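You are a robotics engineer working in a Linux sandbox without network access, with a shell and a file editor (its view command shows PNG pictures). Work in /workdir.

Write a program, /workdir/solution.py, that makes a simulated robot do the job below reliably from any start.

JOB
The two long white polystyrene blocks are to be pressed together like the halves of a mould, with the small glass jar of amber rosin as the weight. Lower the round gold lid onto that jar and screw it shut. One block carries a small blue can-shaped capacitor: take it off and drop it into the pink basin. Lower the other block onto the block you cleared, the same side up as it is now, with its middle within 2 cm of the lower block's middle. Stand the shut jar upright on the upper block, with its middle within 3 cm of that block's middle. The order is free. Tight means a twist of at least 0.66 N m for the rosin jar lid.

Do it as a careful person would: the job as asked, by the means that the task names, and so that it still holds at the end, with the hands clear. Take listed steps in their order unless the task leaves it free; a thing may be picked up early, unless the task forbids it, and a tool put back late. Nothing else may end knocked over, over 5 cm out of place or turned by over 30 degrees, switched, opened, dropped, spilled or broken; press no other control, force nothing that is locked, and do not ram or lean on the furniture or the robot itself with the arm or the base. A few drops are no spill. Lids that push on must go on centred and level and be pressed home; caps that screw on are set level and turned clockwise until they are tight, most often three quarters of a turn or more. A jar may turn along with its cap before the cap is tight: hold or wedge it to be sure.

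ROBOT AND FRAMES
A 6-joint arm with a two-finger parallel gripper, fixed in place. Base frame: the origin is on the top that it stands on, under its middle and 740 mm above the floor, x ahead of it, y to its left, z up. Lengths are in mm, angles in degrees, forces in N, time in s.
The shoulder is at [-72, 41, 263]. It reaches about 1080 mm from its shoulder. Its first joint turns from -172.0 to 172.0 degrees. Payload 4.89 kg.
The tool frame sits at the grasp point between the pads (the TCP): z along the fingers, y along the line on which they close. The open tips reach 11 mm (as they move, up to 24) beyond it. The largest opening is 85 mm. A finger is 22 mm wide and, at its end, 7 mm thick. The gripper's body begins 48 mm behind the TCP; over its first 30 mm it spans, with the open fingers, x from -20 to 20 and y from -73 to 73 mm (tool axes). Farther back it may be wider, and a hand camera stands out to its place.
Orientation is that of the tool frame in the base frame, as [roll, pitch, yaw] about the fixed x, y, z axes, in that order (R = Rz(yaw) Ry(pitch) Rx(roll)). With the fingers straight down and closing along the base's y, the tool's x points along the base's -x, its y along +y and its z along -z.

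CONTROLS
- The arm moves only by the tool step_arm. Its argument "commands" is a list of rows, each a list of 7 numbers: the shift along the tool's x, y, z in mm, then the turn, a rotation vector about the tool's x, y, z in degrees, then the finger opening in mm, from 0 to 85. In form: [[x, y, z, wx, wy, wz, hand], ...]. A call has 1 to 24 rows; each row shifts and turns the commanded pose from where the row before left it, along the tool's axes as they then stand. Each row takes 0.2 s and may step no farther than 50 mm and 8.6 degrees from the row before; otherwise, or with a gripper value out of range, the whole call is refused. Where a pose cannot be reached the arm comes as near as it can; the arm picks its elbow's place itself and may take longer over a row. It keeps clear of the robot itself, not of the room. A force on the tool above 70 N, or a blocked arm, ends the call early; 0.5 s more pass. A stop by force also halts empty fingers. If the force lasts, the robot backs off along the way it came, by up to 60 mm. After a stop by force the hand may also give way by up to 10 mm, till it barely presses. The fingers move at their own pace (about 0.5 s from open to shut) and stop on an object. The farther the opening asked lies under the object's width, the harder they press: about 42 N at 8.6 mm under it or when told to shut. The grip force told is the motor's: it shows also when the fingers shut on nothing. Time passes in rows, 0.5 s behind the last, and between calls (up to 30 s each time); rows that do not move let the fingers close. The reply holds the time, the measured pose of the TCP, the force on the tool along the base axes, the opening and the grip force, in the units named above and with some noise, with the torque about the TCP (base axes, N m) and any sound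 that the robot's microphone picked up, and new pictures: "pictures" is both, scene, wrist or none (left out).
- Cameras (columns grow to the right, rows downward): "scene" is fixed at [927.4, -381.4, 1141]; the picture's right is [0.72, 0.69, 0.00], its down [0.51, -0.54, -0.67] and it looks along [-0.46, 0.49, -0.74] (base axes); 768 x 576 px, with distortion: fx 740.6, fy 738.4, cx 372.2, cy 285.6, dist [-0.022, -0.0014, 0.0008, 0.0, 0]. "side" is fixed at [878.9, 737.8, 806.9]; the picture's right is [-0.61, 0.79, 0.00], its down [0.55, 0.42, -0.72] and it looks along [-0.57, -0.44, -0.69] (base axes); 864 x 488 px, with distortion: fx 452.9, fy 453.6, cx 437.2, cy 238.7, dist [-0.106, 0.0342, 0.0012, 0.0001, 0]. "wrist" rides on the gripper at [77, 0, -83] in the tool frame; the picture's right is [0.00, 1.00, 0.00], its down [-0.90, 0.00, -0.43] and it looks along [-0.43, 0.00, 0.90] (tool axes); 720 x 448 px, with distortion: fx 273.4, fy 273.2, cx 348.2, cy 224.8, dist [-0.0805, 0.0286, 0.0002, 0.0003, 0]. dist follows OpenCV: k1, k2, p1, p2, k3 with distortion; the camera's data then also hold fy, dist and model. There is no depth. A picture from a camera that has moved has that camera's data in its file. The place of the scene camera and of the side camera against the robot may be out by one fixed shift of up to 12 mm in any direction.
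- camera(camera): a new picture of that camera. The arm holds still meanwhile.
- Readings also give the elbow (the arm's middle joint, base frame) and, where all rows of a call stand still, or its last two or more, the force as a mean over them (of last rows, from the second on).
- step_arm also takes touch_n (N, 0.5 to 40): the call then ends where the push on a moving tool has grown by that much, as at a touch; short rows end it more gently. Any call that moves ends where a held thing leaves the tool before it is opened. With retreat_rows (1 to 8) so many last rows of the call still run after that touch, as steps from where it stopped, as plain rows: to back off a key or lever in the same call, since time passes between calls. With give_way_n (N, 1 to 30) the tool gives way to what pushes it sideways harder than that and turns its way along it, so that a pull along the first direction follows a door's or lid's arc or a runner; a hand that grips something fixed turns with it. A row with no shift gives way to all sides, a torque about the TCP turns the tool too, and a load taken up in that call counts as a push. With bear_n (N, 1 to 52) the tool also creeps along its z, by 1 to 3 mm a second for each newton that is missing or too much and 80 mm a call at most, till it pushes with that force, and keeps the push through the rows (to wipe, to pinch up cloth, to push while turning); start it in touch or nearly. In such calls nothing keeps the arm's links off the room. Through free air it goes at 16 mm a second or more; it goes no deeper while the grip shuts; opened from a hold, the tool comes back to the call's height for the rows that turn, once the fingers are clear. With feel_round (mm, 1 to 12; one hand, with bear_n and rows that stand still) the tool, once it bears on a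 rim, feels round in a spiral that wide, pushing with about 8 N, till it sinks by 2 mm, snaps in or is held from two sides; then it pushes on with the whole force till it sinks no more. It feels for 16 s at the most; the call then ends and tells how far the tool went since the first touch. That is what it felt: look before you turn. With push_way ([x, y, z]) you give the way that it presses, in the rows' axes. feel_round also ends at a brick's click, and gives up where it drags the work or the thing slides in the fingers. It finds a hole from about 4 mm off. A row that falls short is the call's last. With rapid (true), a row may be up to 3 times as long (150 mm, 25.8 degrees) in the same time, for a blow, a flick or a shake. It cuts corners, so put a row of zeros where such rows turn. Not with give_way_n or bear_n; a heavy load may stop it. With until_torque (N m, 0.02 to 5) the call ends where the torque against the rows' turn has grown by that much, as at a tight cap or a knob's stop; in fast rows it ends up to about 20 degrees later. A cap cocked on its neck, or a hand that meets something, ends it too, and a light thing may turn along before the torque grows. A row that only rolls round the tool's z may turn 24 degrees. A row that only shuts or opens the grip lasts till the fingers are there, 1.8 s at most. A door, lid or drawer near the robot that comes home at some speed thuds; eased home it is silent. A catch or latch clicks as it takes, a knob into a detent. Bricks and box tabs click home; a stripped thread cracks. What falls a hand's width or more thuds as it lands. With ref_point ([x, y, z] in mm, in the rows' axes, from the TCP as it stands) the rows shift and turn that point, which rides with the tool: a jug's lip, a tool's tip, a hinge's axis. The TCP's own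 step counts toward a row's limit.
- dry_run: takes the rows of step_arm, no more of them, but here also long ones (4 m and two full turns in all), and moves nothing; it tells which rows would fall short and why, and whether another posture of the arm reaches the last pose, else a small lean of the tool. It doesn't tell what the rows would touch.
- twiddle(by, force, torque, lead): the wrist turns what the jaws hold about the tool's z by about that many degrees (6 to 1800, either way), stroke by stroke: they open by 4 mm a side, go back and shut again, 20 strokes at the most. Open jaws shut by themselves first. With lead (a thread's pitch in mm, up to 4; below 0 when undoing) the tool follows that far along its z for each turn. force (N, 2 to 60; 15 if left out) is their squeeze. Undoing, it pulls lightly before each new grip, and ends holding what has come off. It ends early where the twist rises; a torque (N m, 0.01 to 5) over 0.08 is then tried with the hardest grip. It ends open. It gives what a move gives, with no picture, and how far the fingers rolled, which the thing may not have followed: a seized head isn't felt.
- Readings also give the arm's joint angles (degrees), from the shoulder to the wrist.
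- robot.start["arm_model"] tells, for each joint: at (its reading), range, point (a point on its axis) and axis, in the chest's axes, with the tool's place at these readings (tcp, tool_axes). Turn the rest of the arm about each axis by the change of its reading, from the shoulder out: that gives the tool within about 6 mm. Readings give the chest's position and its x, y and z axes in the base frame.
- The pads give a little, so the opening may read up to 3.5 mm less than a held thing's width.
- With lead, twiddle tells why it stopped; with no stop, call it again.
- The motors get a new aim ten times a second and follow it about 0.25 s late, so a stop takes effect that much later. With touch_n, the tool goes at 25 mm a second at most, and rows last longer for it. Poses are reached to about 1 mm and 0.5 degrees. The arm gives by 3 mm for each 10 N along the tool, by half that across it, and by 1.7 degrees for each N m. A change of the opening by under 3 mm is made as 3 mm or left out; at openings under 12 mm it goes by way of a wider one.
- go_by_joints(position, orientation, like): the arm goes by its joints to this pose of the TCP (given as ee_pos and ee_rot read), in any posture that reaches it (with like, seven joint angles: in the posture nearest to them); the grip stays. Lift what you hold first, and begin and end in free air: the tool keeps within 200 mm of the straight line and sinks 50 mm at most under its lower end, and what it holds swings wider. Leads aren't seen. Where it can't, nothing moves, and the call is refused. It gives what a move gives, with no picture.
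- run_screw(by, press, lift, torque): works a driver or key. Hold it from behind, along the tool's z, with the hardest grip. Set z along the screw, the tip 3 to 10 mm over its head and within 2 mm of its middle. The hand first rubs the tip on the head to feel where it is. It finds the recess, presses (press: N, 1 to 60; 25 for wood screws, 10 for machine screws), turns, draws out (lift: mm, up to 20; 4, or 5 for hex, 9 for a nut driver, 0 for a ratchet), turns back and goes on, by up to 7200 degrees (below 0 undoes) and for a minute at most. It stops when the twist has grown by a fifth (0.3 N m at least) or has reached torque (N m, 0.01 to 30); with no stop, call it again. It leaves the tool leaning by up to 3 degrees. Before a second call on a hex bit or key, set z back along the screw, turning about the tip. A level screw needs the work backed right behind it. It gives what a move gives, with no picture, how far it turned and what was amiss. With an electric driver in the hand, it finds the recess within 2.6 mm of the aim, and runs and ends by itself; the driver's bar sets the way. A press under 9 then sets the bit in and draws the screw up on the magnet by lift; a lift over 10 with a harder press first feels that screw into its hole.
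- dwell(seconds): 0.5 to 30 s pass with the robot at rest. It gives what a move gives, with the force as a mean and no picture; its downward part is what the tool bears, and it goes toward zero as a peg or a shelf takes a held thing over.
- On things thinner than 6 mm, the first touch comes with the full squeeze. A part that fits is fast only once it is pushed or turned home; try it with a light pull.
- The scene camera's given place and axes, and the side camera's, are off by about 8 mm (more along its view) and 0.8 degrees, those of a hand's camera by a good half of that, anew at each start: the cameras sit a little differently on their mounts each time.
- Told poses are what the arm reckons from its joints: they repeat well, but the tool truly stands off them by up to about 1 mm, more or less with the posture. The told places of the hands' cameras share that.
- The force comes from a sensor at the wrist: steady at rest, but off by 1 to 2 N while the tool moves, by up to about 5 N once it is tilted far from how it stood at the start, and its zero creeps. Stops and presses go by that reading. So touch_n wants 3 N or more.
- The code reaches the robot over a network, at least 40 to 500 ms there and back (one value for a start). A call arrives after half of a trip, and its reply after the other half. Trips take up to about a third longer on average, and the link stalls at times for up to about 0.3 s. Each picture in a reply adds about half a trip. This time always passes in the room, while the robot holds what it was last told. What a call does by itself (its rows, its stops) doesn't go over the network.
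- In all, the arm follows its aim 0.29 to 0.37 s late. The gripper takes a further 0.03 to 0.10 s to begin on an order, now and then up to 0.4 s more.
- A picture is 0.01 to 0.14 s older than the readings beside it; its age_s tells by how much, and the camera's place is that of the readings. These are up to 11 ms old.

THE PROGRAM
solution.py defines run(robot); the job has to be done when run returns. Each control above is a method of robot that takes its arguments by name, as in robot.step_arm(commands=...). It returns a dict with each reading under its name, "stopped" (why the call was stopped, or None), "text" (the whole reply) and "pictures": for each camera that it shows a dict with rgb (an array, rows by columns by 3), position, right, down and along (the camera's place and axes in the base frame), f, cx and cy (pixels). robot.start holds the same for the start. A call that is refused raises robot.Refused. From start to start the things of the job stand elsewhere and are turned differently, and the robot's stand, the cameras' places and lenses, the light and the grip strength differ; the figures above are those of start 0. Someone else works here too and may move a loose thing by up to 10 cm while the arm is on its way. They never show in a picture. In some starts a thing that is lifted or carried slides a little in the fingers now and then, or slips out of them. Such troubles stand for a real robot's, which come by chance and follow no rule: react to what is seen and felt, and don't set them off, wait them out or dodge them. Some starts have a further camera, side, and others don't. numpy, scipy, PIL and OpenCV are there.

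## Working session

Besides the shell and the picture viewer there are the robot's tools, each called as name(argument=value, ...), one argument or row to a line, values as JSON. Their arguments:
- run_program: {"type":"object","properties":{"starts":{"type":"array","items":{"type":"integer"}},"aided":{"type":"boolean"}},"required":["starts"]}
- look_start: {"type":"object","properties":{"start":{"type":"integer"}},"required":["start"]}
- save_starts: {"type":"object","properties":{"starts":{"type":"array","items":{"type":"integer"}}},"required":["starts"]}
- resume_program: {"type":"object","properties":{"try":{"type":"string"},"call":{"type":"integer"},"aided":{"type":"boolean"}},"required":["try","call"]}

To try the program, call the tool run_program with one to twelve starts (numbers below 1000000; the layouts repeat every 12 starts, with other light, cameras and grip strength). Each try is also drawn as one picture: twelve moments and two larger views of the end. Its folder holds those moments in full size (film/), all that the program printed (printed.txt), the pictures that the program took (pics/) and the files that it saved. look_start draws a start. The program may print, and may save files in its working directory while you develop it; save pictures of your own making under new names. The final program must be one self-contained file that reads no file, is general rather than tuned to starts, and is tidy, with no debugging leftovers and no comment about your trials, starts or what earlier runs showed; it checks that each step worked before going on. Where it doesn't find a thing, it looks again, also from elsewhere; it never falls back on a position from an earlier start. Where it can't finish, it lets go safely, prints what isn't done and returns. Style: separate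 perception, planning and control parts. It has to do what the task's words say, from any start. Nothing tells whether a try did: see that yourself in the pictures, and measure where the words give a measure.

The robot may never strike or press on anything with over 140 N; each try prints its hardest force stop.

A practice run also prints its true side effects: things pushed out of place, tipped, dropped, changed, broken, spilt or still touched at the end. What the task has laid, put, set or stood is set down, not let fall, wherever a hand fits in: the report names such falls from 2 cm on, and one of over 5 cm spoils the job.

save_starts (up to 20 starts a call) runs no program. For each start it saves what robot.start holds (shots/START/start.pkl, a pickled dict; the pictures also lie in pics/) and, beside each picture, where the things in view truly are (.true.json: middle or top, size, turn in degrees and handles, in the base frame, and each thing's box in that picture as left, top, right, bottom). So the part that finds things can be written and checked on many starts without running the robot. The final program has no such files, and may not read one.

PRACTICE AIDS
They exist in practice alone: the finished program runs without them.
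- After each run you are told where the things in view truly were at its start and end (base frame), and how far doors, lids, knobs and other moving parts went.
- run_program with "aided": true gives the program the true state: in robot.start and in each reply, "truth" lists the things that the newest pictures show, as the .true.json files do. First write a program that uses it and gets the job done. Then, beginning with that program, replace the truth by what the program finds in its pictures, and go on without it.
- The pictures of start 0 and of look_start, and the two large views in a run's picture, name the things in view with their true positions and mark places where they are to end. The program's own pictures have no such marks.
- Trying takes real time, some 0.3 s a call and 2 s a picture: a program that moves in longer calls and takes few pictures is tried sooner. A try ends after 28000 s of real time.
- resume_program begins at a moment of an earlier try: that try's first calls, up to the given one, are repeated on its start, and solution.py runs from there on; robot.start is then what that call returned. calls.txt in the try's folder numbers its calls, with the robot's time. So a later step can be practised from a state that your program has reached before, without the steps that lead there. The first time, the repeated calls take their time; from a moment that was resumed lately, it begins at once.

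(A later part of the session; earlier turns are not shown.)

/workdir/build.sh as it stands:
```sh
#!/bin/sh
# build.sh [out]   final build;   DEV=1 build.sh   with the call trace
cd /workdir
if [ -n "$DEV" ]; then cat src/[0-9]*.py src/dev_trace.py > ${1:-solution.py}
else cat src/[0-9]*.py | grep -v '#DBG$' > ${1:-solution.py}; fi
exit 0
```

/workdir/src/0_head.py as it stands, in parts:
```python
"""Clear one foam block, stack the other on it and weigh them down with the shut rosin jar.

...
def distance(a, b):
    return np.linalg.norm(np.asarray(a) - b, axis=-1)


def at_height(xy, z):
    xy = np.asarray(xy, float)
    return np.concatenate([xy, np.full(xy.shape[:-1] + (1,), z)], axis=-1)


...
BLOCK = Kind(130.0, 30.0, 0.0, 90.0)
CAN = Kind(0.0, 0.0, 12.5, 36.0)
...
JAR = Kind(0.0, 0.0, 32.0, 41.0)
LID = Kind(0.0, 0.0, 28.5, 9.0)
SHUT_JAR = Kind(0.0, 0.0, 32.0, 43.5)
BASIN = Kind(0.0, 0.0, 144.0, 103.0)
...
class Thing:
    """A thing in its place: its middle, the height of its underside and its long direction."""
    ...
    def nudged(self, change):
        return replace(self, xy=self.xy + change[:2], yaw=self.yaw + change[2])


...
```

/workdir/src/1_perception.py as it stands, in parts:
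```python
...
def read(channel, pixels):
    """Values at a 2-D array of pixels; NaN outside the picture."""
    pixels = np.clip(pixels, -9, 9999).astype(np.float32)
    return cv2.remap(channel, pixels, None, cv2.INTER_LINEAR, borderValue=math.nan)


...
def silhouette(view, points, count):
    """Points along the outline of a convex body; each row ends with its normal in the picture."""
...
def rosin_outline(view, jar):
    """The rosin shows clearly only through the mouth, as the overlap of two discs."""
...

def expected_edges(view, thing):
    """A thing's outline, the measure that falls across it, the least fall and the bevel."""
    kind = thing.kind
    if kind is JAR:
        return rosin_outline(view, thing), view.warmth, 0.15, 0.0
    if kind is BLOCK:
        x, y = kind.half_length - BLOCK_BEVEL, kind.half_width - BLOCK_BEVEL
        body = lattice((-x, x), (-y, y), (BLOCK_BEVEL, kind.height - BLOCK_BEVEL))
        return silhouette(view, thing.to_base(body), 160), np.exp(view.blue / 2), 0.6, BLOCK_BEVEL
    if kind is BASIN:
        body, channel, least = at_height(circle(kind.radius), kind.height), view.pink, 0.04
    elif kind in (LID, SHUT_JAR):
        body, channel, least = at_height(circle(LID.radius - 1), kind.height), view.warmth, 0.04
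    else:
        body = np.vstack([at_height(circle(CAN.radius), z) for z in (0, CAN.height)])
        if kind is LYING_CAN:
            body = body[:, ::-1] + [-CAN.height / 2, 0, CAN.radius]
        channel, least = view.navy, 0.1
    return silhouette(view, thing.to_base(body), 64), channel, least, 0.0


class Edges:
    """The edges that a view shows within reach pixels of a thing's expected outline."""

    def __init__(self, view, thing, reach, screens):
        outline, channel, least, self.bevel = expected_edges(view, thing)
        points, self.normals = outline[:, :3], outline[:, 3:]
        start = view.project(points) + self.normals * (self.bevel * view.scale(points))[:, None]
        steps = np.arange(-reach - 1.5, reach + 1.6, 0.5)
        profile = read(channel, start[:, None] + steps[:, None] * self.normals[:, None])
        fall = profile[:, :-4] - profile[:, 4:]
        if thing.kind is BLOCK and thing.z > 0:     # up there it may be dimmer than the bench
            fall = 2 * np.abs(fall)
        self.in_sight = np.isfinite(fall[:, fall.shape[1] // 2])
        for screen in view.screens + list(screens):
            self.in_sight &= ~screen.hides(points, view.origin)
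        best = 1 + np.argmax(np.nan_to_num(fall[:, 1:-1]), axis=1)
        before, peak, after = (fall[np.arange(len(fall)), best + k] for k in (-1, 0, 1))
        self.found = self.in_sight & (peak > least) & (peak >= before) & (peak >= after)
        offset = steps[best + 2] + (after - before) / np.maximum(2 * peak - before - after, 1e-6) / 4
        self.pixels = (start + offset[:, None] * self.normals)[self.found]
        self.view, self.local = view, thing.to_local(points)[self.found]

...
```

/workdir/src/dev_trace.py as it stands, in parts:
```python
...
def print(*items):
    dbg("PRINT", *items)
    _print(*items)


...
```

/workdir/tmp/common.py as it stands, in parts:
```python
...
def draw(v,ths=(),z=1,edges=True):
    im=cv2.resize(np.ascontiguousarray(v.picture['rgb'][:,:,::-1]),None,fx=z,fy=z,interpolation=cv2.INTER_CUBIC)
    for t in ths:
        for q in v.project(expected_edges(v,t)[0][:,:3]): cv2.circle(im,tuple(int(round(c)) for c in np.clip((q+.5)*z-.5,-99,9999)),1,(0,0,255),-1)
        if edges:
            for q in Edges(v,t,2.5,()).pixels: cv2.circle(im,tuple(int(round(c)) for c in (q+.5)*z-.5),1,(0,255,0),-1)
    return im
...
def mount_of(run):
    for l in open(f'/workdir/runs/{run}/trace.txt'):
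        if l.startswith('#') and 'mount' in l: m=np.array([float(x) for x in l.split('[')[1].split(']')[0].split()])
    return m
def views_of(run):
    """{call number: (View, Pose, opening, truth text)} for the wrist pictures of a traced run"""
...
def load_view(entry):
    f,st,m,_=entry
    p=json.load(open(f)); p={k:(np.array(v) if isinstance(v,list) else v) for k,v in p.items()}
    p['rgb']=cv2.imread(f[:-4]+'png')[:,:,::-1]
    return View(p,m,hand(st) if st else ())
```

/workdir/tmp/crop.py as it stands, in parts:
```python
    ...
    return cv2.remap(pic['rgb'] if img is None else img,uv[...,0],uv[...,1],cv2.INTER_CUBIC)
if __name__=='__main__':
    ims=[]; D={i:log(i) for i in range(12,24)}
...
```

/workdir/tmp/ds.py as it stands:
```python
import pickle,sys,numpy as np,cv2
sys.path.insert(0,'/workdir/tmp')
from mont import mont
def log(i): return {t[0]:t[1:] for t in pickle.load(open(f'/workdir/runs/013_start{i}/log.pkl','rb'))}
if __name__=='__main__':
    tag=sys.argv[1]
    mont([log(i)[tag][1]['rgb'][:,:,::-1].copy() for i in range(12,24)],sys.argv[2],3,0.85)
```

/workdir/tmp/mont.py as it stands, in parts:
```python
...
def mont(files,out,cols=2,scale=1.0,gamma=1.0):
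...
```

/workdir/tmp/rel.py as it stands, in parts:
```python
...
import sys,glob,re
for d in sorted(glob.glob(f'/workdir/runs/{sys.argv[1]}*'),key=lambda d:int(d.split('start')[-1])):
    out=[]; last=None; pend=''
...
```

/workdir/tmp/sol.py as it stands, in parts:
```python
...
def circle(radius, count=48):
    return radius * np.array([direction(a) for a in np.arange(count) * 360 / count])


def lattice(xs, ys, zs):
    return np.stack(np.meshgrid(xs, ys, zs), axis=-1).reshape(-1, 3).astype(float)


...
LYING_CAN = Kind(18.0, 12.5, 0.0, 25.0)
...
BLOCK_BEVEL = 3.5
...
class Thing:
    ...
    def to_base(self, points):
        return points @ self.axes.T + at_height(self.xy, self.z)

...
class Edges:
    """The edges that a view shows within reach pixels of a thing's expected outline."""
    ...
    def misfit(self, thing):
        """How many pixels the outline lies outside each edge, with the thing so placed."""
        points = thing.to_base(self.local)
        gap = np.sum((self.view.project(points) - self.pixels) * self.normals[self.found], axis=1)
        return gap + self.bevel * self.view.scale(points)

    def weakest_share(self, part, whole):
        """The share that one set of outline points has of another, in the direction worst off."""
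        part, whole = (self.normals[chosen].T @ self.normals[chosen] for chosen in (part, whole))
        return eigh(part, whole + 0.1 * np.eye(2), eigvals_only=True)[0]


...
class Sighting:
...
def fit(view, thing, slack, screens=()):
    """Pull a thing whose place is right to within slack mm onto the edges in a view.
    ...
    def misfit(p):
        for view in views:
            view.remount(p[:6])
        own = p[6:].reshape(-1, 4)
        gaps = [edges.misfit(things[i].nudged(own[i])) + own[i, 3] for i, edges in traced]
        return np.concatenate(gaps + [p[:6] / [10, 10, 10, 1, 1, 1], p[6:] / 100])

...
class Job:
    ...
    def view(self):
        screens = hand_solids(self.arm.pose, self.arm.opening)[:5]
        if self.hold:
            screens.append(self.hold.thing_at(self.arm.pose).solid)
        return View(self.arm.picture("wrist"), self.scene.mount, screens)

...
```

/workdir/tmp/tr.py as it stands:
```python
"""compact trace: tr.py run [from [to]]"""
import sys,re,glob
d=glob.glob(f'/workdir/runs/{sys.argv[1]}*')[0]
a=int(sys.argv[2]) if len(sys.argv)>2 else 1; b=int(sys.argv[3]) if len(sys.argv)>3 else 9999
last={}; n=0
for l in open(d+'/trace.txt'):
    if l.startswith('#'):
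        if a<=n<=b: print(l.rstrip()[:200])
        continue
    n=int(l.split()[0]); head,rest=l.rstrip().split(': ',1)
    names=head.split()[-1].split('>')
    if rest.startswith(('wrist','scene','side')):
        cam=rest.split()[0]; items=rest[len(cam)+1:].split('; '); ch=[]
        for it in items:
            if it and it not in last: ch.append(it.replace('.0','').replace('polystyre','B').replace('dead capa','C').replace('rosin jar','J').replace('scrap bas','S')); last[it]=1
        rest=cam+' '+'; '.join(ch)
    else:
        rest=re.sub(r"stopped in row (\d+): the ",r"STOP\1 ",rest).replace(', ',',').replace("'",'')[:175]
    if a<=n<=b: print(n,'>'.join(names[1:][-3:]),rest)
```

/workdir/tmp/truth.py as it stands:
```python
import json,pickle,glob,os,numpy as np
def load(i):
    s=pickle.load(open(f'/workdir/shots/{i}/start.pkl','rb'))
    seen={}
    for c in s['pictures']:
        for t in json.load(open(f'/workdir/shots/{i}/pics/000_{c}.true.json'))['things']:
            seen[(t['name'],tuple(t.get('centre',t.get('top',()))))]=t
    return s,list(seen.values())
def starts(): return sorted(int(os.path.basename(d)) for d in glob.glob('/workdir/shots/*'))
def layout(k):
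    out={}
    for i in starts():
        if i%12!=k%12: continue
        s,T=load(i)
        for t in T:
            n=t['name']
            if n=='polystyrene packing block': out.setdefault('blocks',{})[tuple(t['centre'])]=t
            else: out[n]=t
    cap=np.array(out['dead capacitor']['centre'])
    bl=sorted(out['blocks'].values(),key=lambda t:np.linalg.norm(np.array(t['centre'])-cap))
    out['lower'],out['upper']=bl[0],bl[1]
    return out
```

```bash
cd /workdir && sed -i 's/^MOUTH_RADIUS, ROSIN_RADIUS, ROSIN_HEIGHT = .*/MOUTH_RADIUS, ROSIN_RADIUS, ROSIN_HEIGHT = 21.8, 23.4, 22.0/' src/0_head.py && cd tmp && cat > doff2.py <<'E'
from common import *
import sys,collections
from multiprocessing import Pool
def fit2(view, thing, slack, screens=()):
    scale = float(view.scale(at_height(thing.xy, thing.top)))
    if scale > 5 or distance(thing.xy, view.origin[:2]) > 1.4 * (view.origin[2] - thing.top): return None
    wide = max(3.0, slack * scale)
    weights = [0.05, 0.05, 0.05 if thing.kind.half_length else 10.0, 1.0]
    leeway = 1.0 + scale * (3.0 if thing.kind is BASIN else 0.4)
    for reach in (wide, max(3.0, wide / 2), leeway + 2.5, leeway + 2.0):
        edges = Edges(view, thing, reach, screens)
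        in_sight = edges.weakest_share(edges.in_sight, slice(None))
        if edges.found.sum() < 14: return None
        solved = least_squares(lambda p: np.append(edges.misfit(thing.nudged(p)) + p[3], p * weights),
            np.zeros(4), bounds=(-slack, slack), loss="cauchy", f_scale=reach / 4, max_nfev=20)
        thing = thing.nudged(solved.x)
    return thing,scale,solved.x[3],leeway,in_sight,np.std(solved.fun[:-4])
def parse(text):
    out=[]
    for n,x,y,z,yaw,t in re.findall(r'([a-z ]{9}) \[([-\d.]+), ([-\d.]+), ([-\d.]+)\] y([-\d.]+) t(\d+)',text):
        xy=np.array([float(x),float(y)]); z=float(z); yaw=float(yaw)
        if n=='polystyre' and (abs(z-45)<2 or abs(z-135)<2): out.append(('block%d'%(z>100),Thing(BLOCK,xy,0 if z<100 else 90,yaw+90)))
        if n=='dead capa' and abs(z-108)<2: out.append(('can',Thing(CAN,xy,90)))
        if n=='scrap bas': out.append(('basin',Thing(BASIN,xy)))
        if n=='rosin jar':
            if abs(z-21)<1.5: out.append(('jar',Thing(JAR,xy)))
            if abs(z-5)<1.5: out.append(('lid',Thing(LID,xy)))
            if abs(z-39)<1.5: out.append(('shut',Thing(SHUT_JAR,xy)))
            if abs(z-219)<1.5: out.append(('shut1',Thing(SHUT_JAR,xy,180)))
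    if any(n=='shut' for n,_ in out): out=[o for o in out if o[0]!='jar']
    return out
def one(run):
    V=views_of(run); res=[]
    lines={int(l.split()[0]):l for l in open(f'/workdir/runs/{run}/trace.txt') if not l.startswith('#')}
    for c,e in V.items():
        if 'survey' in lines[c]: continue
        v=load_view(e); T=parse(e[3])
        for n,t in T:
            if n=='jar' and not ('put_lid' in lines[c] or 'clear' in lines[c]): continue
            scr=[replace(o,z=o.z+3*(o.kind is t.kind is BLOCK)).solid for m,o in T if o is not t and m!='basin']
            r=fit2(v,t,8,scr)
            if r and r[4]>0.5:
                s=fit(v,t,8,scr)
                res.append((n,run,c,r[1],r[2],r[3],r[5],s.support,lines[c].split(': ')[0].split()[-1]))
    return res
if __name__=='__main__':
    runs=sorted(d.split('/')[-1] for d in glob.glob(f'/workdir/runs/{sys.argv[1]}*'))
    R=sum(Pool(4).map(one,runs),[])
    pickle.dump(R,open('off.pkl','wb'))
    for n in sorted({r[0] for r in R}):
        A=np.array([r[3:8] for r in R if r[0]==n],float)
        for lo,hi in((0,0.8),(0.8,1.3),(1.3,2),(2,5)):
            B=A[(A[:,0]>=lo)&(A[:,0]<hi)]
            if len(B): print(f'{n:7s} scale {lo}-{hi} n={len(B):3d} off px mean {B[:,1].mean():+.2f} min {B[:,1].min():+.2f} max {B[:,1].max():+.2f} leeway {B[:,2].mean():.2f} support min {B[:,4].min():.2f} p10 {np.percentile(B[:,4],10):.2f} med {np.median(B[:,4]):.2f}')
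E
time python doff2.py 035
```

```text
basin   scale 0.8-1.3 n= 24 off px mean +0.83 min +0.46 max +1.17 leeway 3.97 support min 0.78 p10 0.79 med 0.84
block0  scale 0-0.8 n= 14 off px mean -0.62 min -2.70 max -0.15 leeway 1.29 support min 0.31 p10 0.94 med 0.99
block0  scale 0.8-1.3 n= 25 off px mean -0.42 min -0.92 max +0.10 leeway 1.42 support min 0.80 p10 0.89 med 0.99
block0  scale 1.3-2 n= 25 off px mean -0.49 min -0.94 max +0.34 leeway 1.57 support min 0.81 p10 0.87 med 0.90
block1  scale 0.8-1.3 n= 10 off px mean -0.08 min -0.20 max +0.13 leeway 1.49 support min 0.93 p10 0.94 med 0.95
block1  scale 1.3-2 n= 10 off px mean -0.27 min -0.47 max -0.07 leeway 1.71 support min 0.94 p10 0.94 med 0.95
can     scale 1.3-2 n= 12 off px mean -1.33 min -1.63 max -1.10 leeway 1.65 support min 0.84 p10 0.86 med 0.91
jar     scale 0.8-1.3 n= 37 off px mean -0.20 min -0.55 max +0.12 leeway 1.40 support min 0.93 p10 0.96 med 1.00
jar     scale 1.3-2 n= 25 off px mean -0.12 min -0.80 max +0.73 leeway 1.70 support min 0.91 p10 1.00 med 1.00
jar     scale 2-5 n=  4 off px mean +0.63 min -0.13 max +1.37 leeway 1.85 support min 0.94 p10 0.95 med 0.99
lid     scale 0-0.8 n= 20 off px mean +0.13 min -0.61 max +2.03 leeway 1.30 support min 0.00 p10 0.71 med 0.82
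lid     scale 0.8-1.3 n= 16 off px mean -0.26 min -0.72 max +1.16 leeway 1.35 support min 0.80 p10 0.85 med 0.95
lid     scale 1.3-2 n= 25 off px mean -0.22 min -0.53 max +0.17 leeway 1.56 support min 0.84 p10 0.91 med 0.98
shut    scale 0-0.8 n= 12 off px mean -0.22 min -0.55 max +0.18 leeway 1.21 support min 0.70 p10 0.82 med 0.93
shut    scale 0.8-1.3 n=  9 off px mean +0.16 min -0.26 max +1.65 leeway 1.36 support min 0.00 p10 0.61 med 0.91
shut    scale 1.3-2 n= 54 off px mean -0.07 min -0.31 max +0.25 leeway 1.54 support min 0.78 p10 0.82 med 0.94
shut1   scale 1.3-2 n= 10 off px mean +0.28 min +0.12 max +0.51 leeway 1.59 support min 0.97 p10 0.97 med 1.00
real	0m14.373s
user	0m26.585s
sys	0m0.515s
```

```bash
cd /workdir && python - <<'E'
import re
p='src/1_perception.py'; s=open(p).read()
old=s[s.index('def expected_edges'):s.index('class Edges')]
new='''def expected_edges(view, thing):
    """A thing's outline, the measure that falls across it, the least fall and the outline's growth."""
    kind = thing.kind
    if kind is JAR:
        return rosin_outline(view, thing), view.warmth, 0.15, 0.0
    if kind is BLOCK:
        x, y = kind.half_length - BLOCK_BEVEL, kind.half_width - BLOCK_BEVEL
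        body = lattice((-x, x), (-y, y), (BLOCK_BEVEL, kind.height - BLOCK_BEVEL))
        return silhouette(view, thing.to_base(body), 160), np.exp(view.blue / 2), 0.6, BLOCK_BEVEL - 0.3
    if kind is BASIN:
        body, look = at_height(circle(kind.radius), kind.height), (view.pink, 0.04, 0.8)
    elif kind in (LID, SHUT_JAR):
        body, look = at_height(circle(LID.radius), kind.height), (view.warmth, 0.04, -1.0)
    else:
        body = np.vstack([at_height(circle(CAN.radius), z) for z in (0, CAN.height)])
        if kind is LYING_CAN:
            body = body[:, ::-1] + [-CAN.height / 2, 0, CAN.radius]
        look = view.navy, 0.1, -0.8
    return silhouette(view, thing.to_base(body), 64), *look


'''
s=s.replace(old,new).replace('self.bevel','self.growth')
open(p,'w').write(s)
E
cd tmp && python doff2.py 035
```

```text
basin   scale 0.8-1.3 n= 24 off px mean +0.08 min -0.28 max +0.37 leeway 3.97 support min 0.78 p10 0.79 med 0.84
block0  scale 0-0.8 n= 14 off px mean -0.63 min -2.65 max +0.01 leeway 1.29 support min 0.00 p10 0.92 med 0.99
block0  scale 0.8-1.3 n= 25 off px mean -0.13 min -0.65 max +0.33 leeway 1.42 support min 0.79 p10 0.88 med 0.99
block0  scale 1.3-2 n= 25 off px mean -0.12 min -0.61 max +0.78 leeway 1.57 support min 0.81 p10 0.88 med 0.91
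block1  scale 0.8-1.3 n= 10 off px mean +0.28 min +0.16 max +0.51 leeway 1.49 support min 0.91 p10 0.92 med 0.94
block1  scale 1.3-2 n= 10 off px mean +0.25 min +0.06 max +0.47 leeway 1.71 support min 0.93 p10 0.94 med 0.94
can     scale 1.3-2 n= 12 off px mean -0.16 min -0.39 max +0.02 leeway 1.65 support min 0.86 p10 0.86 med 0.88
jar     scale 0.8-1.3 n= 37 off px mean -0.20 min -0.55 max +0.12 leeway 1.40 support min 0.93 p10 0.96 med 1.00
jar     scale 1.3-2 n= 25 off px mean -0.12 min -0.80 max +0.73 leeway 1.70 support min 0.91 p10 1.00 med 1.00
jar     scale 2-5 n=  4 off px mean +0.63 min -0.13 max +1.37 leeway 1.85 support min 0.94 p10 0.95 med 0.99
lid     scale 0-0.8 n= 20 off px mean +0.24 min -0.49 max +2.17 leeway 1.30 support min 0.00 p10 0.70 med 0.83
lid     scale 0.8-1.3 n= 16 off px mean -0.17 min -0.62 max +1.55 leeway 1.35 support min 0.00 p10 0.82 med 0.95
lid     scale 1.3-2 n= 25 off px mean -0.13 min -0.44 max +0.30 leeway 1.56 support min 0.83 p10 0.91 med 0.98
shut    scale 0-0.8 n= 12 off px mean -0.16 min -0.54 max +0.18 leeway 1.21 support min 0.77 p10 0.85 med 0.94
shut    scale 0.8-1.3 n=  9 off px mean +0.23 min -0.14 max +1.86 leeway 1.36 support min 0.64 p10 0.78 med 0.91
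shut    scale 1.3-2 n= 54 off px mean -0.01 min -0.25 max +0.28 leeway 1.54 support min 0.80 p10 0.84 med 0.94
shut1   scale 1.3-2 n= 10 off px mean +0.26 min +0.10 max +0.49 leeway 1.59 support min 0.97 p10 0.97 med 1.00
```

```bash
cd /workdir && python tmp/tr.py 035_start127 40 86 | cut -c1-260
```

```text
40 grip>set_opening>rest t=81.5 n=3  p=[544.1,-544.9,121.5] r=[179.8,-0.2,119.8] F=[0.3,0.0,0.4] Tz=-0.01 o=24.9/29.9
41 travel>move t=85.9 n=17  p=[151.2,-571.7,193.4] r=[179.9,-0.6,3.9] F=[0.1,-0.2,-0.2] Tz=0.0 o=24.9/29.7
42 view wrist C [152, -571, 180] y19 t0
43 travel>move t=87.8 n=2  p=[135.2,-538.4,153.3] r=[179.9,-0.1,3.6] F=[0.5,-0.5,-0.2] Tz=-0.02 o=24.9/30.5
44 feel_down t=93.6 n=24 {touch_n: 4.0} p=[135.2,-539.3,49.9] r=[180.0,-0.1,4.1] F=[0.5,-0.2,0.2] Tz=-0.01 o=24.9/30.6
45 feel_down t=94.8 n=1 {touch_n: 4.0} p=[135.4,-539.2,48.6] r=[180.0,-0.1,4.1] F=[0.5,-0.6,0.1] Tz=-0.01 o=24.9/30.1
46 set_opening>rest t=96.8 n=3  p=[135.4,-539.2,48.6] r=[180.0,-0.1,4.1] F=[0.3,-0.4,0.5] Tz=-0.02 o=39.6/0.2
47 rise>move t=98.5 n=4  p=[135.5,-538.4,191.9] r=[179.9,-0.1,4.1] F=[0.2,0.0,-0.5] Tz=-0.03 o=39.6/0.1
48 examine>travel>move t=100.2 n=3  p=[126.3,-573.3,299.4] r=[-179.9,-0.1,3.6] F=[0.2,-0.1,-0.4] Tz=-0.02 o=85.2/0.0
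49 look_into_basin>examine>view wrist C [136, -539, 22] y18 t0
#   litter 3748.0 3956.0
50 examine>travel>move t=105.7 n=15  p=[574.9,-699.4,210.7] r=[-179.8,-0.1,117.6] F=[0.5,0.0,-0.2] Tz=-0.03 o=85.2/0.0
51 examine_from_above>examine>view wrist 
52 examine>travel>move t=109.6 n=7  p=[589.7,-715.0,124.1] r=[179.9,-0.2,75.0] F=[0.3,0.5,0.5] Tz=-0.01 o=85.2/0.1
53 take>examine>view wrist 
54 take>travel>move t=111.6 n=1  p=[588.9,-716.1,83.5] r=[-179.9,0.3,75.0] F=[0.2,-0.3,0.4] Tz=-0.01 o=85.2/0.0
55 shift_to_free_spot>take>feel_down t=116.1 n=17 {touch_n: 4.0} p=[589.3,-715.9,23.5] r=[179.9,-0.2,75.0] F=[0.0,-0.3,0.3] Tz=-0.02 o=85.2/0.1
56 grip>set_opening>rest t=118.5 n=3  p=[589.3,-715.9,23.8] r=[179.9,-0.2,75.0] F=[0.4,0.1,0.4] Tz=-0.03 o=63.6/30.3
57 lower_onto>travel>move t=121.1 n=8  p=[635.0,-640.4,54.4] r=[179.9,-0.2,75.1] F=[0.1,-0.1,-0.9] Tz=-0.03 o=63.6/30.5
58 lower_onto>settle>move t=122.3 n=1  p=[633.9,-641.5,53.6] r=[179.9,-0.2,75.0] F=[0.4,-0.1,-0.6] Tz=-0.02 o=63.6/30.8
59 lower_onto>settle>move t=123.4 n=1  p=[634.0,-641.5,53.6] r=[179.9,-0.2,75.0] F=[0.6,0.1,-1.2] Tz=-0.02 o=63.6/30.6
60 lower_onto>settle>move t=124.6 n=1  p=[634.8,-640.9,53.4] r=[-179.6,-0.3,75.0] F=[-0.2,0.1,-0.9] Tz=-0.02 o=63.6/30.8
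61 set_down>lower_onto>feel_down t=128.0 n=11 {touch_n: 5.0} p=[634.8,-641.6,24.0] r=[179.9,-0.2,75.0] F=[0.4,-0.5,0.7] Tz=0.0 o=63.6/30.3 STOP11 force on the tool changed b
62 let_go>set_opening>rest t=129.8 n=3  p=[634.8,-641.6,24.0] r=[179.9,-0.2,75.1] F=[0.1,-0.2,0.4] Tz=0.01 o=84.0/0.2
63 let_go>rise>move t=131.6 n=4  p=[634.8,-641.3,88.4] r=[179.9,-0.1,75.1] F=[0.2,-0.1,-0.9] Tz=-0.04 o=84.0/0.1
64 examine>travel>move t=134.0 n=7  p=[634.6,-641.3,211.6] r=[-179.9,-0.2,122.8] F=[0.2,-0.6,-0.4] Tz=-0.02 o=84.0/0.0
65 examine_from_above>examine>view wrist J [635, -640, 21] y136 t0
66 take>set_opening>rest t=136.3 n=3  p=[634.6,-641.3,211.4] r=[-179.9,-0.2,122.7] F=[0.3,-0.3,-0.6] Tz=-0.03 o=84.0/0.0
67 examine>travel>move t=138.3 n=5  p=[684.5,-757.7,118.1] r=[-179.8,25.0,150.2] F=[-1.0,2.0,2.2] Tz=-0.09 o=84.0/0.2
68 take>examine>view wrist 
69 take>travel>move t=140.4 n=2  p=[685.0,-758.5,56.8] r=[179.7,25.3,149.9] F=[-0.8,1.7,2.5] Tz=-0.08 o=68.1/0.1
70 take>reach_round_lid>feel_down t=144.1 n=13 {touch_n: 4.0} p=[684.8,-757.3,20.0] r=[-179.9,24.7,150.0] F=[-1.0,1.4,3.6] Tz=-0.03 o=68.4/0.3 STOP13 force on the tool changed b
71 reach_round_lid>rise>move t=145.4 n=1  p=[684.7,-757.2,23.1] r=[-179.8,24.8,150.1] F=[-0.5,0.8,1.6] Tz=-0.05 o=68.1/0.0
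72 grip>set_opening>rest t=147.8 n=3  p=[684.7,-757.3,23.4] r=[-179.7,24.8,150.1] F=[-0.9,1.2,4.8] Tz=-0.04 o=56.7/30.9
#   PRINT put_lid_on: there is no room to set the lid down
73 rest t=149.4 n=3  p=[684.7,-757.3,23.4] r=[-179.7,24.8,150.1] F=[-0.5,1.3,4.6] Tz=-0.05 o=56.7/30.9
74 rise>move t=150.6 n=1  p=[685.1,-757.3,37.3] r=[179.7,24.8,149.8] F=[-0.6,1.3,1.5] Tz=-0.07 o=56.7/31.1
75 lower_onto>travel>move t=151.8 n=1  p=[685.1,-757.2,54.2] r=[179.7,24.8,149.8] F=[-0.5,1.6,1.6] Tz=-0.09 o=56.7/30.6
76 lower_onto>settle>move t=152.9 n=1  p=[683.6,-757.4,53.2] r=[-179.7,24.8,150.1] F=[-0.3,1.6,1.6] Tz=-0.09 o=56.7/30.0
77 lower_onto>settle>move t=154.2 n=1  p=[685.1,-757.0,53.0] r=[-179.7,24.8,150.1] F=[-0.7,1.5,1.8] Tz=-0.07 o=56.7/30.4
78 lower_onto>settle>move t=155.3 n=1  p=[684.9,-757.2,53.0] r=[179.7,24.8,149.8] F=[-0.8,1.5,2.1] Tz=-0.07 o=56.7/30.5
79 lower_onto>feel_down t=158.5 n=11 {touch_n: 5.0} p=[685.0,-757.9,23.4] r=[-179.8,24.8,150.1] F=[-1.2,1.2,3.3] Tz=-0.01 o=56.7/30.4 STOP11 force on the tool changed b
80 let_go>set_opening>rest t=160.3 n=3  p=[685.0,-757.9,23.3] r=[-179.8,24.8,150.1] F=[-1.0,1.1,2.7] Tz=-0.02 o=68.1/0.1
81 let_go>rise>move t=161.7 n=2  p=[685.0,-758.1,62.2] r=[179.7,24.9,149.8] F=[-0.7,1.3,1.9] Tz=-0.09 o=68.1/0.1
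82 move t=163.8 n=6  p=[685.1,-757.3,270.2] r=[-179.7,24.9,150.1] F=[-0.6,1.7,1.5] Tz=-0.09 o=68.1/0.1
83 examine>travel>move t=165.9 n=5  p=[633.6,-640.6,210.4] r=[179.8,0.0,123.2] F=[-0.2,-0.2,-0.4] Tz=-0.01 o=68.1/0.0
84 examine_from_above>examine>view wrist J [686, -758, 5] y135 t0
85 take>set_opening>rest t=168.4 n=3  p=[633.4,-640.9,210.5] r=[179.8,0.0,123.2] F=[0.0,-0.6,-0.1] Tz=-0.02 o=84.9/0.1
86 examine>travel>move t=170.5 n=5  p=[684.9,-758.9,117.6] r=[-179.9,24.7,150.0] F=[-0.7,2.1,1.6] Tz=-0.09 o=84.9/0.0
```

```bash
cd /workdir/tmp && cat > d127.py <<'E'
from common import *
V=views_of('035_start127')
mont([draw(load_view(V[c])) for c in (51,65,68,84)],'/workdir/tmp/m.png',2)
E
python d127.py
```

```text
(no output)
```

View /workdir/tmp/m.png

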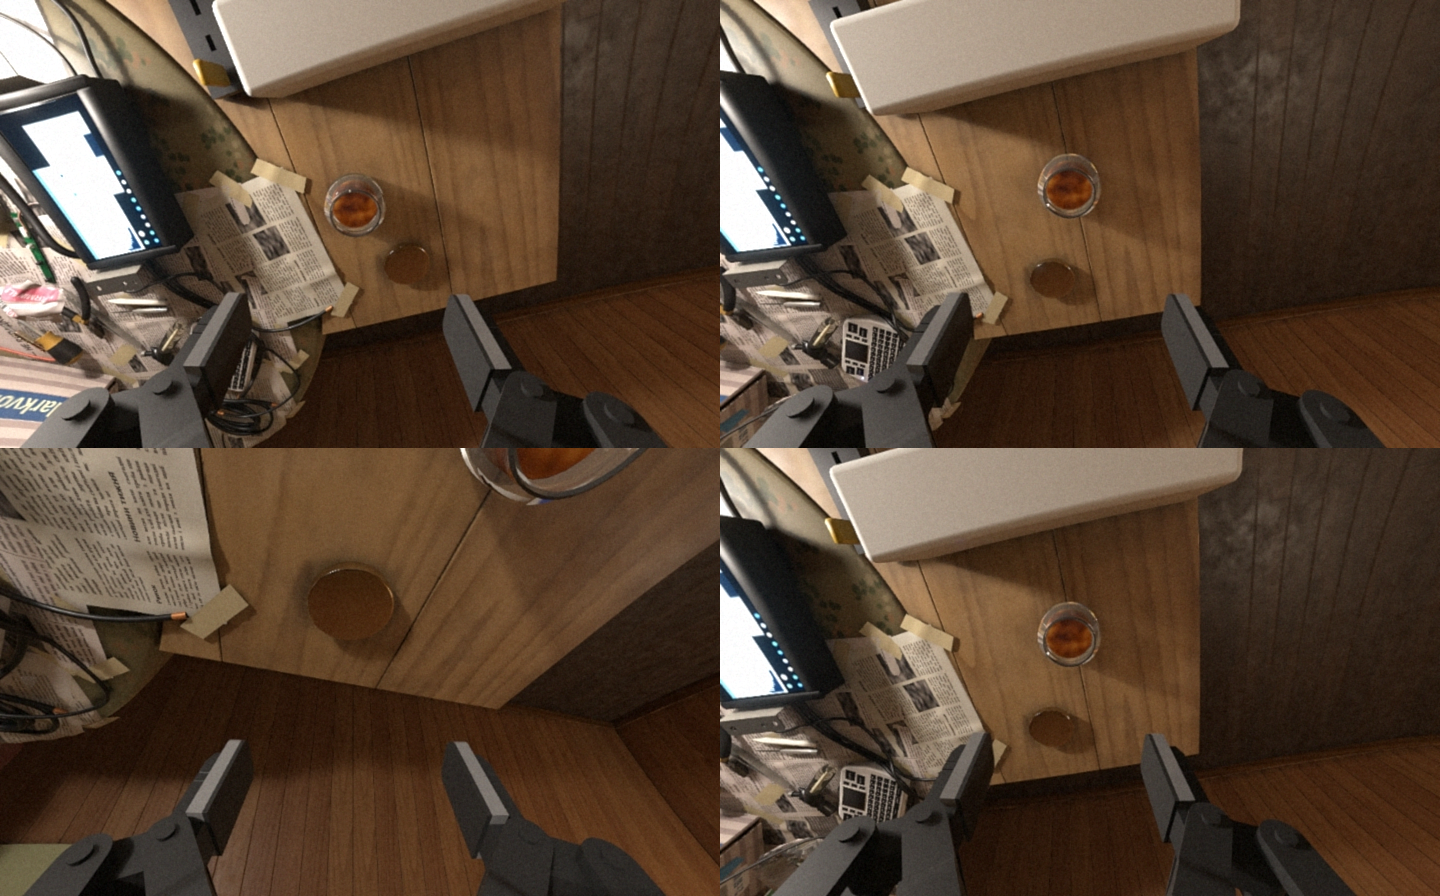

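```bash
cd /workdir && grep -h "^#" runs/035_start1*/trace.txt | grep -E "mount|twist|top|run down|PRINT" | cut -c1-130 | sed 's/mount.*/-----/' ; cat tmp/rel.py; cat tmp/sum.py
```

```text
#   -----
#   feel stopped in row 3: it sank and bears again, or is held from two sides; the commanded pose is now the measured one
#   run down 97 -2.0
#   top 0.3
#   twist 32.9 0.72 66.8 0.69 38.4 
#   top 0.4
#   twist 33.2 0.72 66.3 0.64 39.9 
#   top 0.3
#   twist 33.8 0.72 6.0 -0.02 32.7 row 7: the torque grew by the
#   PRINT weigh_down: a move was cut short (stopped in row 5: the held thing left the tool; the commanded pose is now the measured
#   PRINT weigh_down: a move was cut short (stopped in row 5: the held thing left the tool; the commanded pose is now the measured
#   PRINT The job is done.
#   -----
#   run down 111 -1.3
#   top 0.5
#   twist 36.6 0.72 65.4 0.4 37.4 
#   top 0.5
#   twist 37.7 0.72 68.2 0.38 36.4 
#   top 0.5
#   twist 37.3 0.72 8.2 0.01 32.5 row 7: the torque grew by the
#   PRINT The job is done.
#   -----
#   run down 109 -1.8
#   top -1.2
#   twist 38.5 0.72 65.4 0.69 36.5 
#   PRINT tighten: the lid does not sit level on the jar
#   top -1.4
#   twist 38.5 0.72 64.9 0.64 38.9 
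#   top -1.4
#   twist 40.1 0.72 66.8 0.58 40.8 
#   top -1.5
#   twist 40.5 0.72 9.1 0.0 31.3 row 7: the torque grew by the
#   PRINT The job is done.
#   -----
#   feel stopped in row 3: it sank and bears again, or is held from two sides; the commanded pose is now the measured one
#   run down 85 -1.8
#   top 0.1
#   twist 29.0 0.72 6.4 -0.04 31.7 row 5: the held thing left th
#   top -0.0
#   twist 29.0 0.72 46.3 0.03 46.3 
#   top -0.2
#   twist 40.6 0.72 inf -0.01 31.9 row 5: the force on the tool 
#   top -0.3
#   twist 39.1 0.72 inf -0.02 32.9 row 6: the force on the tool 
#   top -0.1
#   twist 37.8 0.69 inf -0.01 32.4 row 6: the force on the tool 
#   top -0.3
#   twist 36.4 0.69 inf -0.04 32.4 row 6: the force on the tool 
#   top -0.4
#   twist 35.2 0.69 inf -0.06 34.3 row 6: the force on the tool 
#   top -0.1
#   twist 33.9 0.69 inf -0.07 33.6 row 7: the force on the tool 
#   top -0.4
#   twist 32.7 0.69 inf 0.02 32.4 row 7: the force on the tool 
#   PRINT tighten: the jar turns along before the lid is tight
#   top -0.5
#   twist 29.5 0.72 60.2 0.15 40.3 
#   top -0.3
#   twist 33.1 0.72 inf -0.04 32.9 row 7: the force on the tool 
#   top -0.2
#   twist 31.9 0.72 6.6 0.03 31.9 row 7: the torque grew by the
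#   PRINT The job is done.
#   -----
#   feel stopped in row 3: it sank and bears again, or is held from two sides; the commanded pose is now the measured one
#   run down 87 -2.2
#   top -0.2
#   twist 31.6 0.72 3.3 0.0 44.8 row 7: the torque grew by the
#   PRINT The job is done.
#   -----
#   PRINT put_lid_on: the jar is not where it was
#   PRINT put_lid_on: the jar is not where it was
#   PRINT put_lid_on: the jar is not where it was
#   PRINT put_lid_on: the jar is not where it was
#   PRINT Not done: putting the lid on the jar; screwing the lid tight; stacking the blocks; standing the jar on the blocks.
#   -----
#   PRINT put_lid_on: a move was cut short (stopped in row 5: the held thing left the tool; the commanded pose is now the measured
#   run down 87 -1.4
#   top 0.7
#   twist 33.0 0.72 6.1 -0.07 34.7 row 5: the held thing left th
#   top 0.5
#   twist 33.0 0.72 60.5 0.01 41.1 
#   top 0.5
#   twist 36.8 0.72 inf 0.0 32.3 row 7: the force on the tool 
#   top 0.7
#   twist 35.5 0.72 inf 0.0 43.9 row 7: the force on the tool 
#   top 0.5
#   twist 34.3 0.69 7.9 0.06 35.4 row 7: the torque grew by the
#   PRINT weigh_down: a move was cut short (stopped in row 6: the held thing left the tool; the commanded pose is now the measured
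#   PRINT The job is done.
#   -----
#   PRINT put_lid_on: there is no room to set the lid down
#   PRINT put_lid_on: there is no room to set the lid down
#   PRINT put_lid_on: there is no room to set the lid down
#   PRINT put_lid_on: there is no room to set the lid down
#   PRINT Not done: putting the lid on the jar; screwing the lid tight; stacking the blocks; standing the jar on the blocks.
#   -----
#   run down 84 -1.0
#   top -0.1
#   twist 29.7 0.72 64.8 0.33 36.7 
#   top -0.2
#   twist 31.0 0.72 6.2 -0.03 33.2 row 7: the torque grew by the
#   PRINT The job is done.
#   -----
#   run down 86 -1.5
#   top 0.5
#   twist 34.8 0.72 65.2 0.66 38.0 
#   top -0.1
#   twist 36.0 0.72 6.9 0.03 33.1 row 7: the torque grew by the
#   PRINT The job is done.
#   -----
#   feel stopped in row 3: it sank and bears again, or is held from two sides; the commanded pose is now the measured one
#   run down 112 -1.1
#   top -0.0
#   twist 31.2 0.72 3.8 -0.05 35.6 row 5: the held thing left th
#   top 0.1
#   twist 31.2 0.72 66.7 0.63 36.9 
#   top -0.0
#   twist 31.6 0.72 5.4 0.0 33.5 row 7: the torque grew by the
#   PRINT The job is done.
#   -----
#   feel stopped in row 3: it sank and bears again, or is held from two sides; the commanded pose is now the measured one
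#   run down 84 -1.2
#   top 0.1
#   twist 34.6 0.72 66.4 0.64 40.2 
#   top 0.1
#   twist 35.2 0.72 68.5 0.65 39.4 
#   top 0.2
#   twist 34.7 0.72 64.6 0.63 40.2 
#   top -0.2
#   twist 36.2 0.72 7.2 -0.03 35.1 row 7: the torque grew by the
#   PRINT The job is done.
"""rel.py RUN: lid-jar yaw after each stroke"""
import sys,glob,re
for d in sorted(glob.glob(f'/workdir/runs/{sys.argv[1]}*'),key=lambda d:int(d.split('start')[-1])):
    out=[]; last=None; pend=''
    for l in open(d+'/trace.txt'):
        if l.startswith('#'):
            w=l[1:].split()
            if w[0]=='twist': pend+=f'd{w[1]}:'+('X' if w[3]=='inf' else 'fold' if float(w[5])>47 else f'OK{w[2]}' if 'torque' in l else f'{float(w[3]):.0f}')
            if 'run down' in l: pend+='rd'+l.split()[3]
            continue
        js=re.findall(r'rosin jar \[([-\d.]+), ([-\d.]+), ([-\d.]+)\] y([-\d.]+)',l)
        if len(js)==2 and abs(float(js[0][0])-float(js[1][0]))<6 and abs(float(js[0][1])-float(js[1][1]))<6 and pend:
            js.sort(key=lambda j:float(j[2]))
            out.append(f"{pend}>{(float(js[1][3])-float(js[0][3])+180)%360-180:.0f}"); pend=''
    print(d.split('start')[-1]+':',' '.join(out),pend)
"""sum.py RUN [all] : debug notes of all starts of a run, compact"""
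import sys,glob,re
for d in sorted(glob.glob(f'/workdir/runs/{sys.argv[1]}_*'),key=lambda d:int(d.split('start')[-1])):
    out=[]; n=0; tw=[]
    for l in open(d+'/trace.txt'):
        if not l.startswith('#'):
            n=int(l.split()[0])
            if 'SOUND' in l and 'thud' in l: out.append(f'THUD@{n}')
            if 'passed its' in l and 'press_and' not in l: out.append(f'FORCESTOP@{n}')
            continue
        l=l[1:].strip()
        if l.startswith('twist'):
            w=l.split(); t='X' if w[3]=='inf' else 'fold' if float(w[5])>47 else f'OK{w[2]}' if 'torque' in l else f'{float(w[3]):.0f}/{float(w[4]):.2f}'
            if out and out[-1].startswith('tw '): out[-1]+=' '+t
            else: out.append('tw '+t)
        elif l.startswith('top'):
            if abs(float(l.split()[1]))>1.2: out.append(l)
        elif l.startswith('mount'): out.append('cal'+l.split(']')[1].split('[')[0].rstrip())
        elif l.startswith('feel'): out.append('feel:'+('ok' if 'sank' in l else l[20:70]))
        elif l.startswith('PRINT'): out.append(f'@{n} '+l[6:110].upper()[:1]+l[7:110])
        else: out.append(re.sub(r'(\.\d)\d+',r'\1',re.sub(r'\s+',' ',l)))
    print(d.split('/')[-1].split('_')[1][5:]+':',' | '.join(out))
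```

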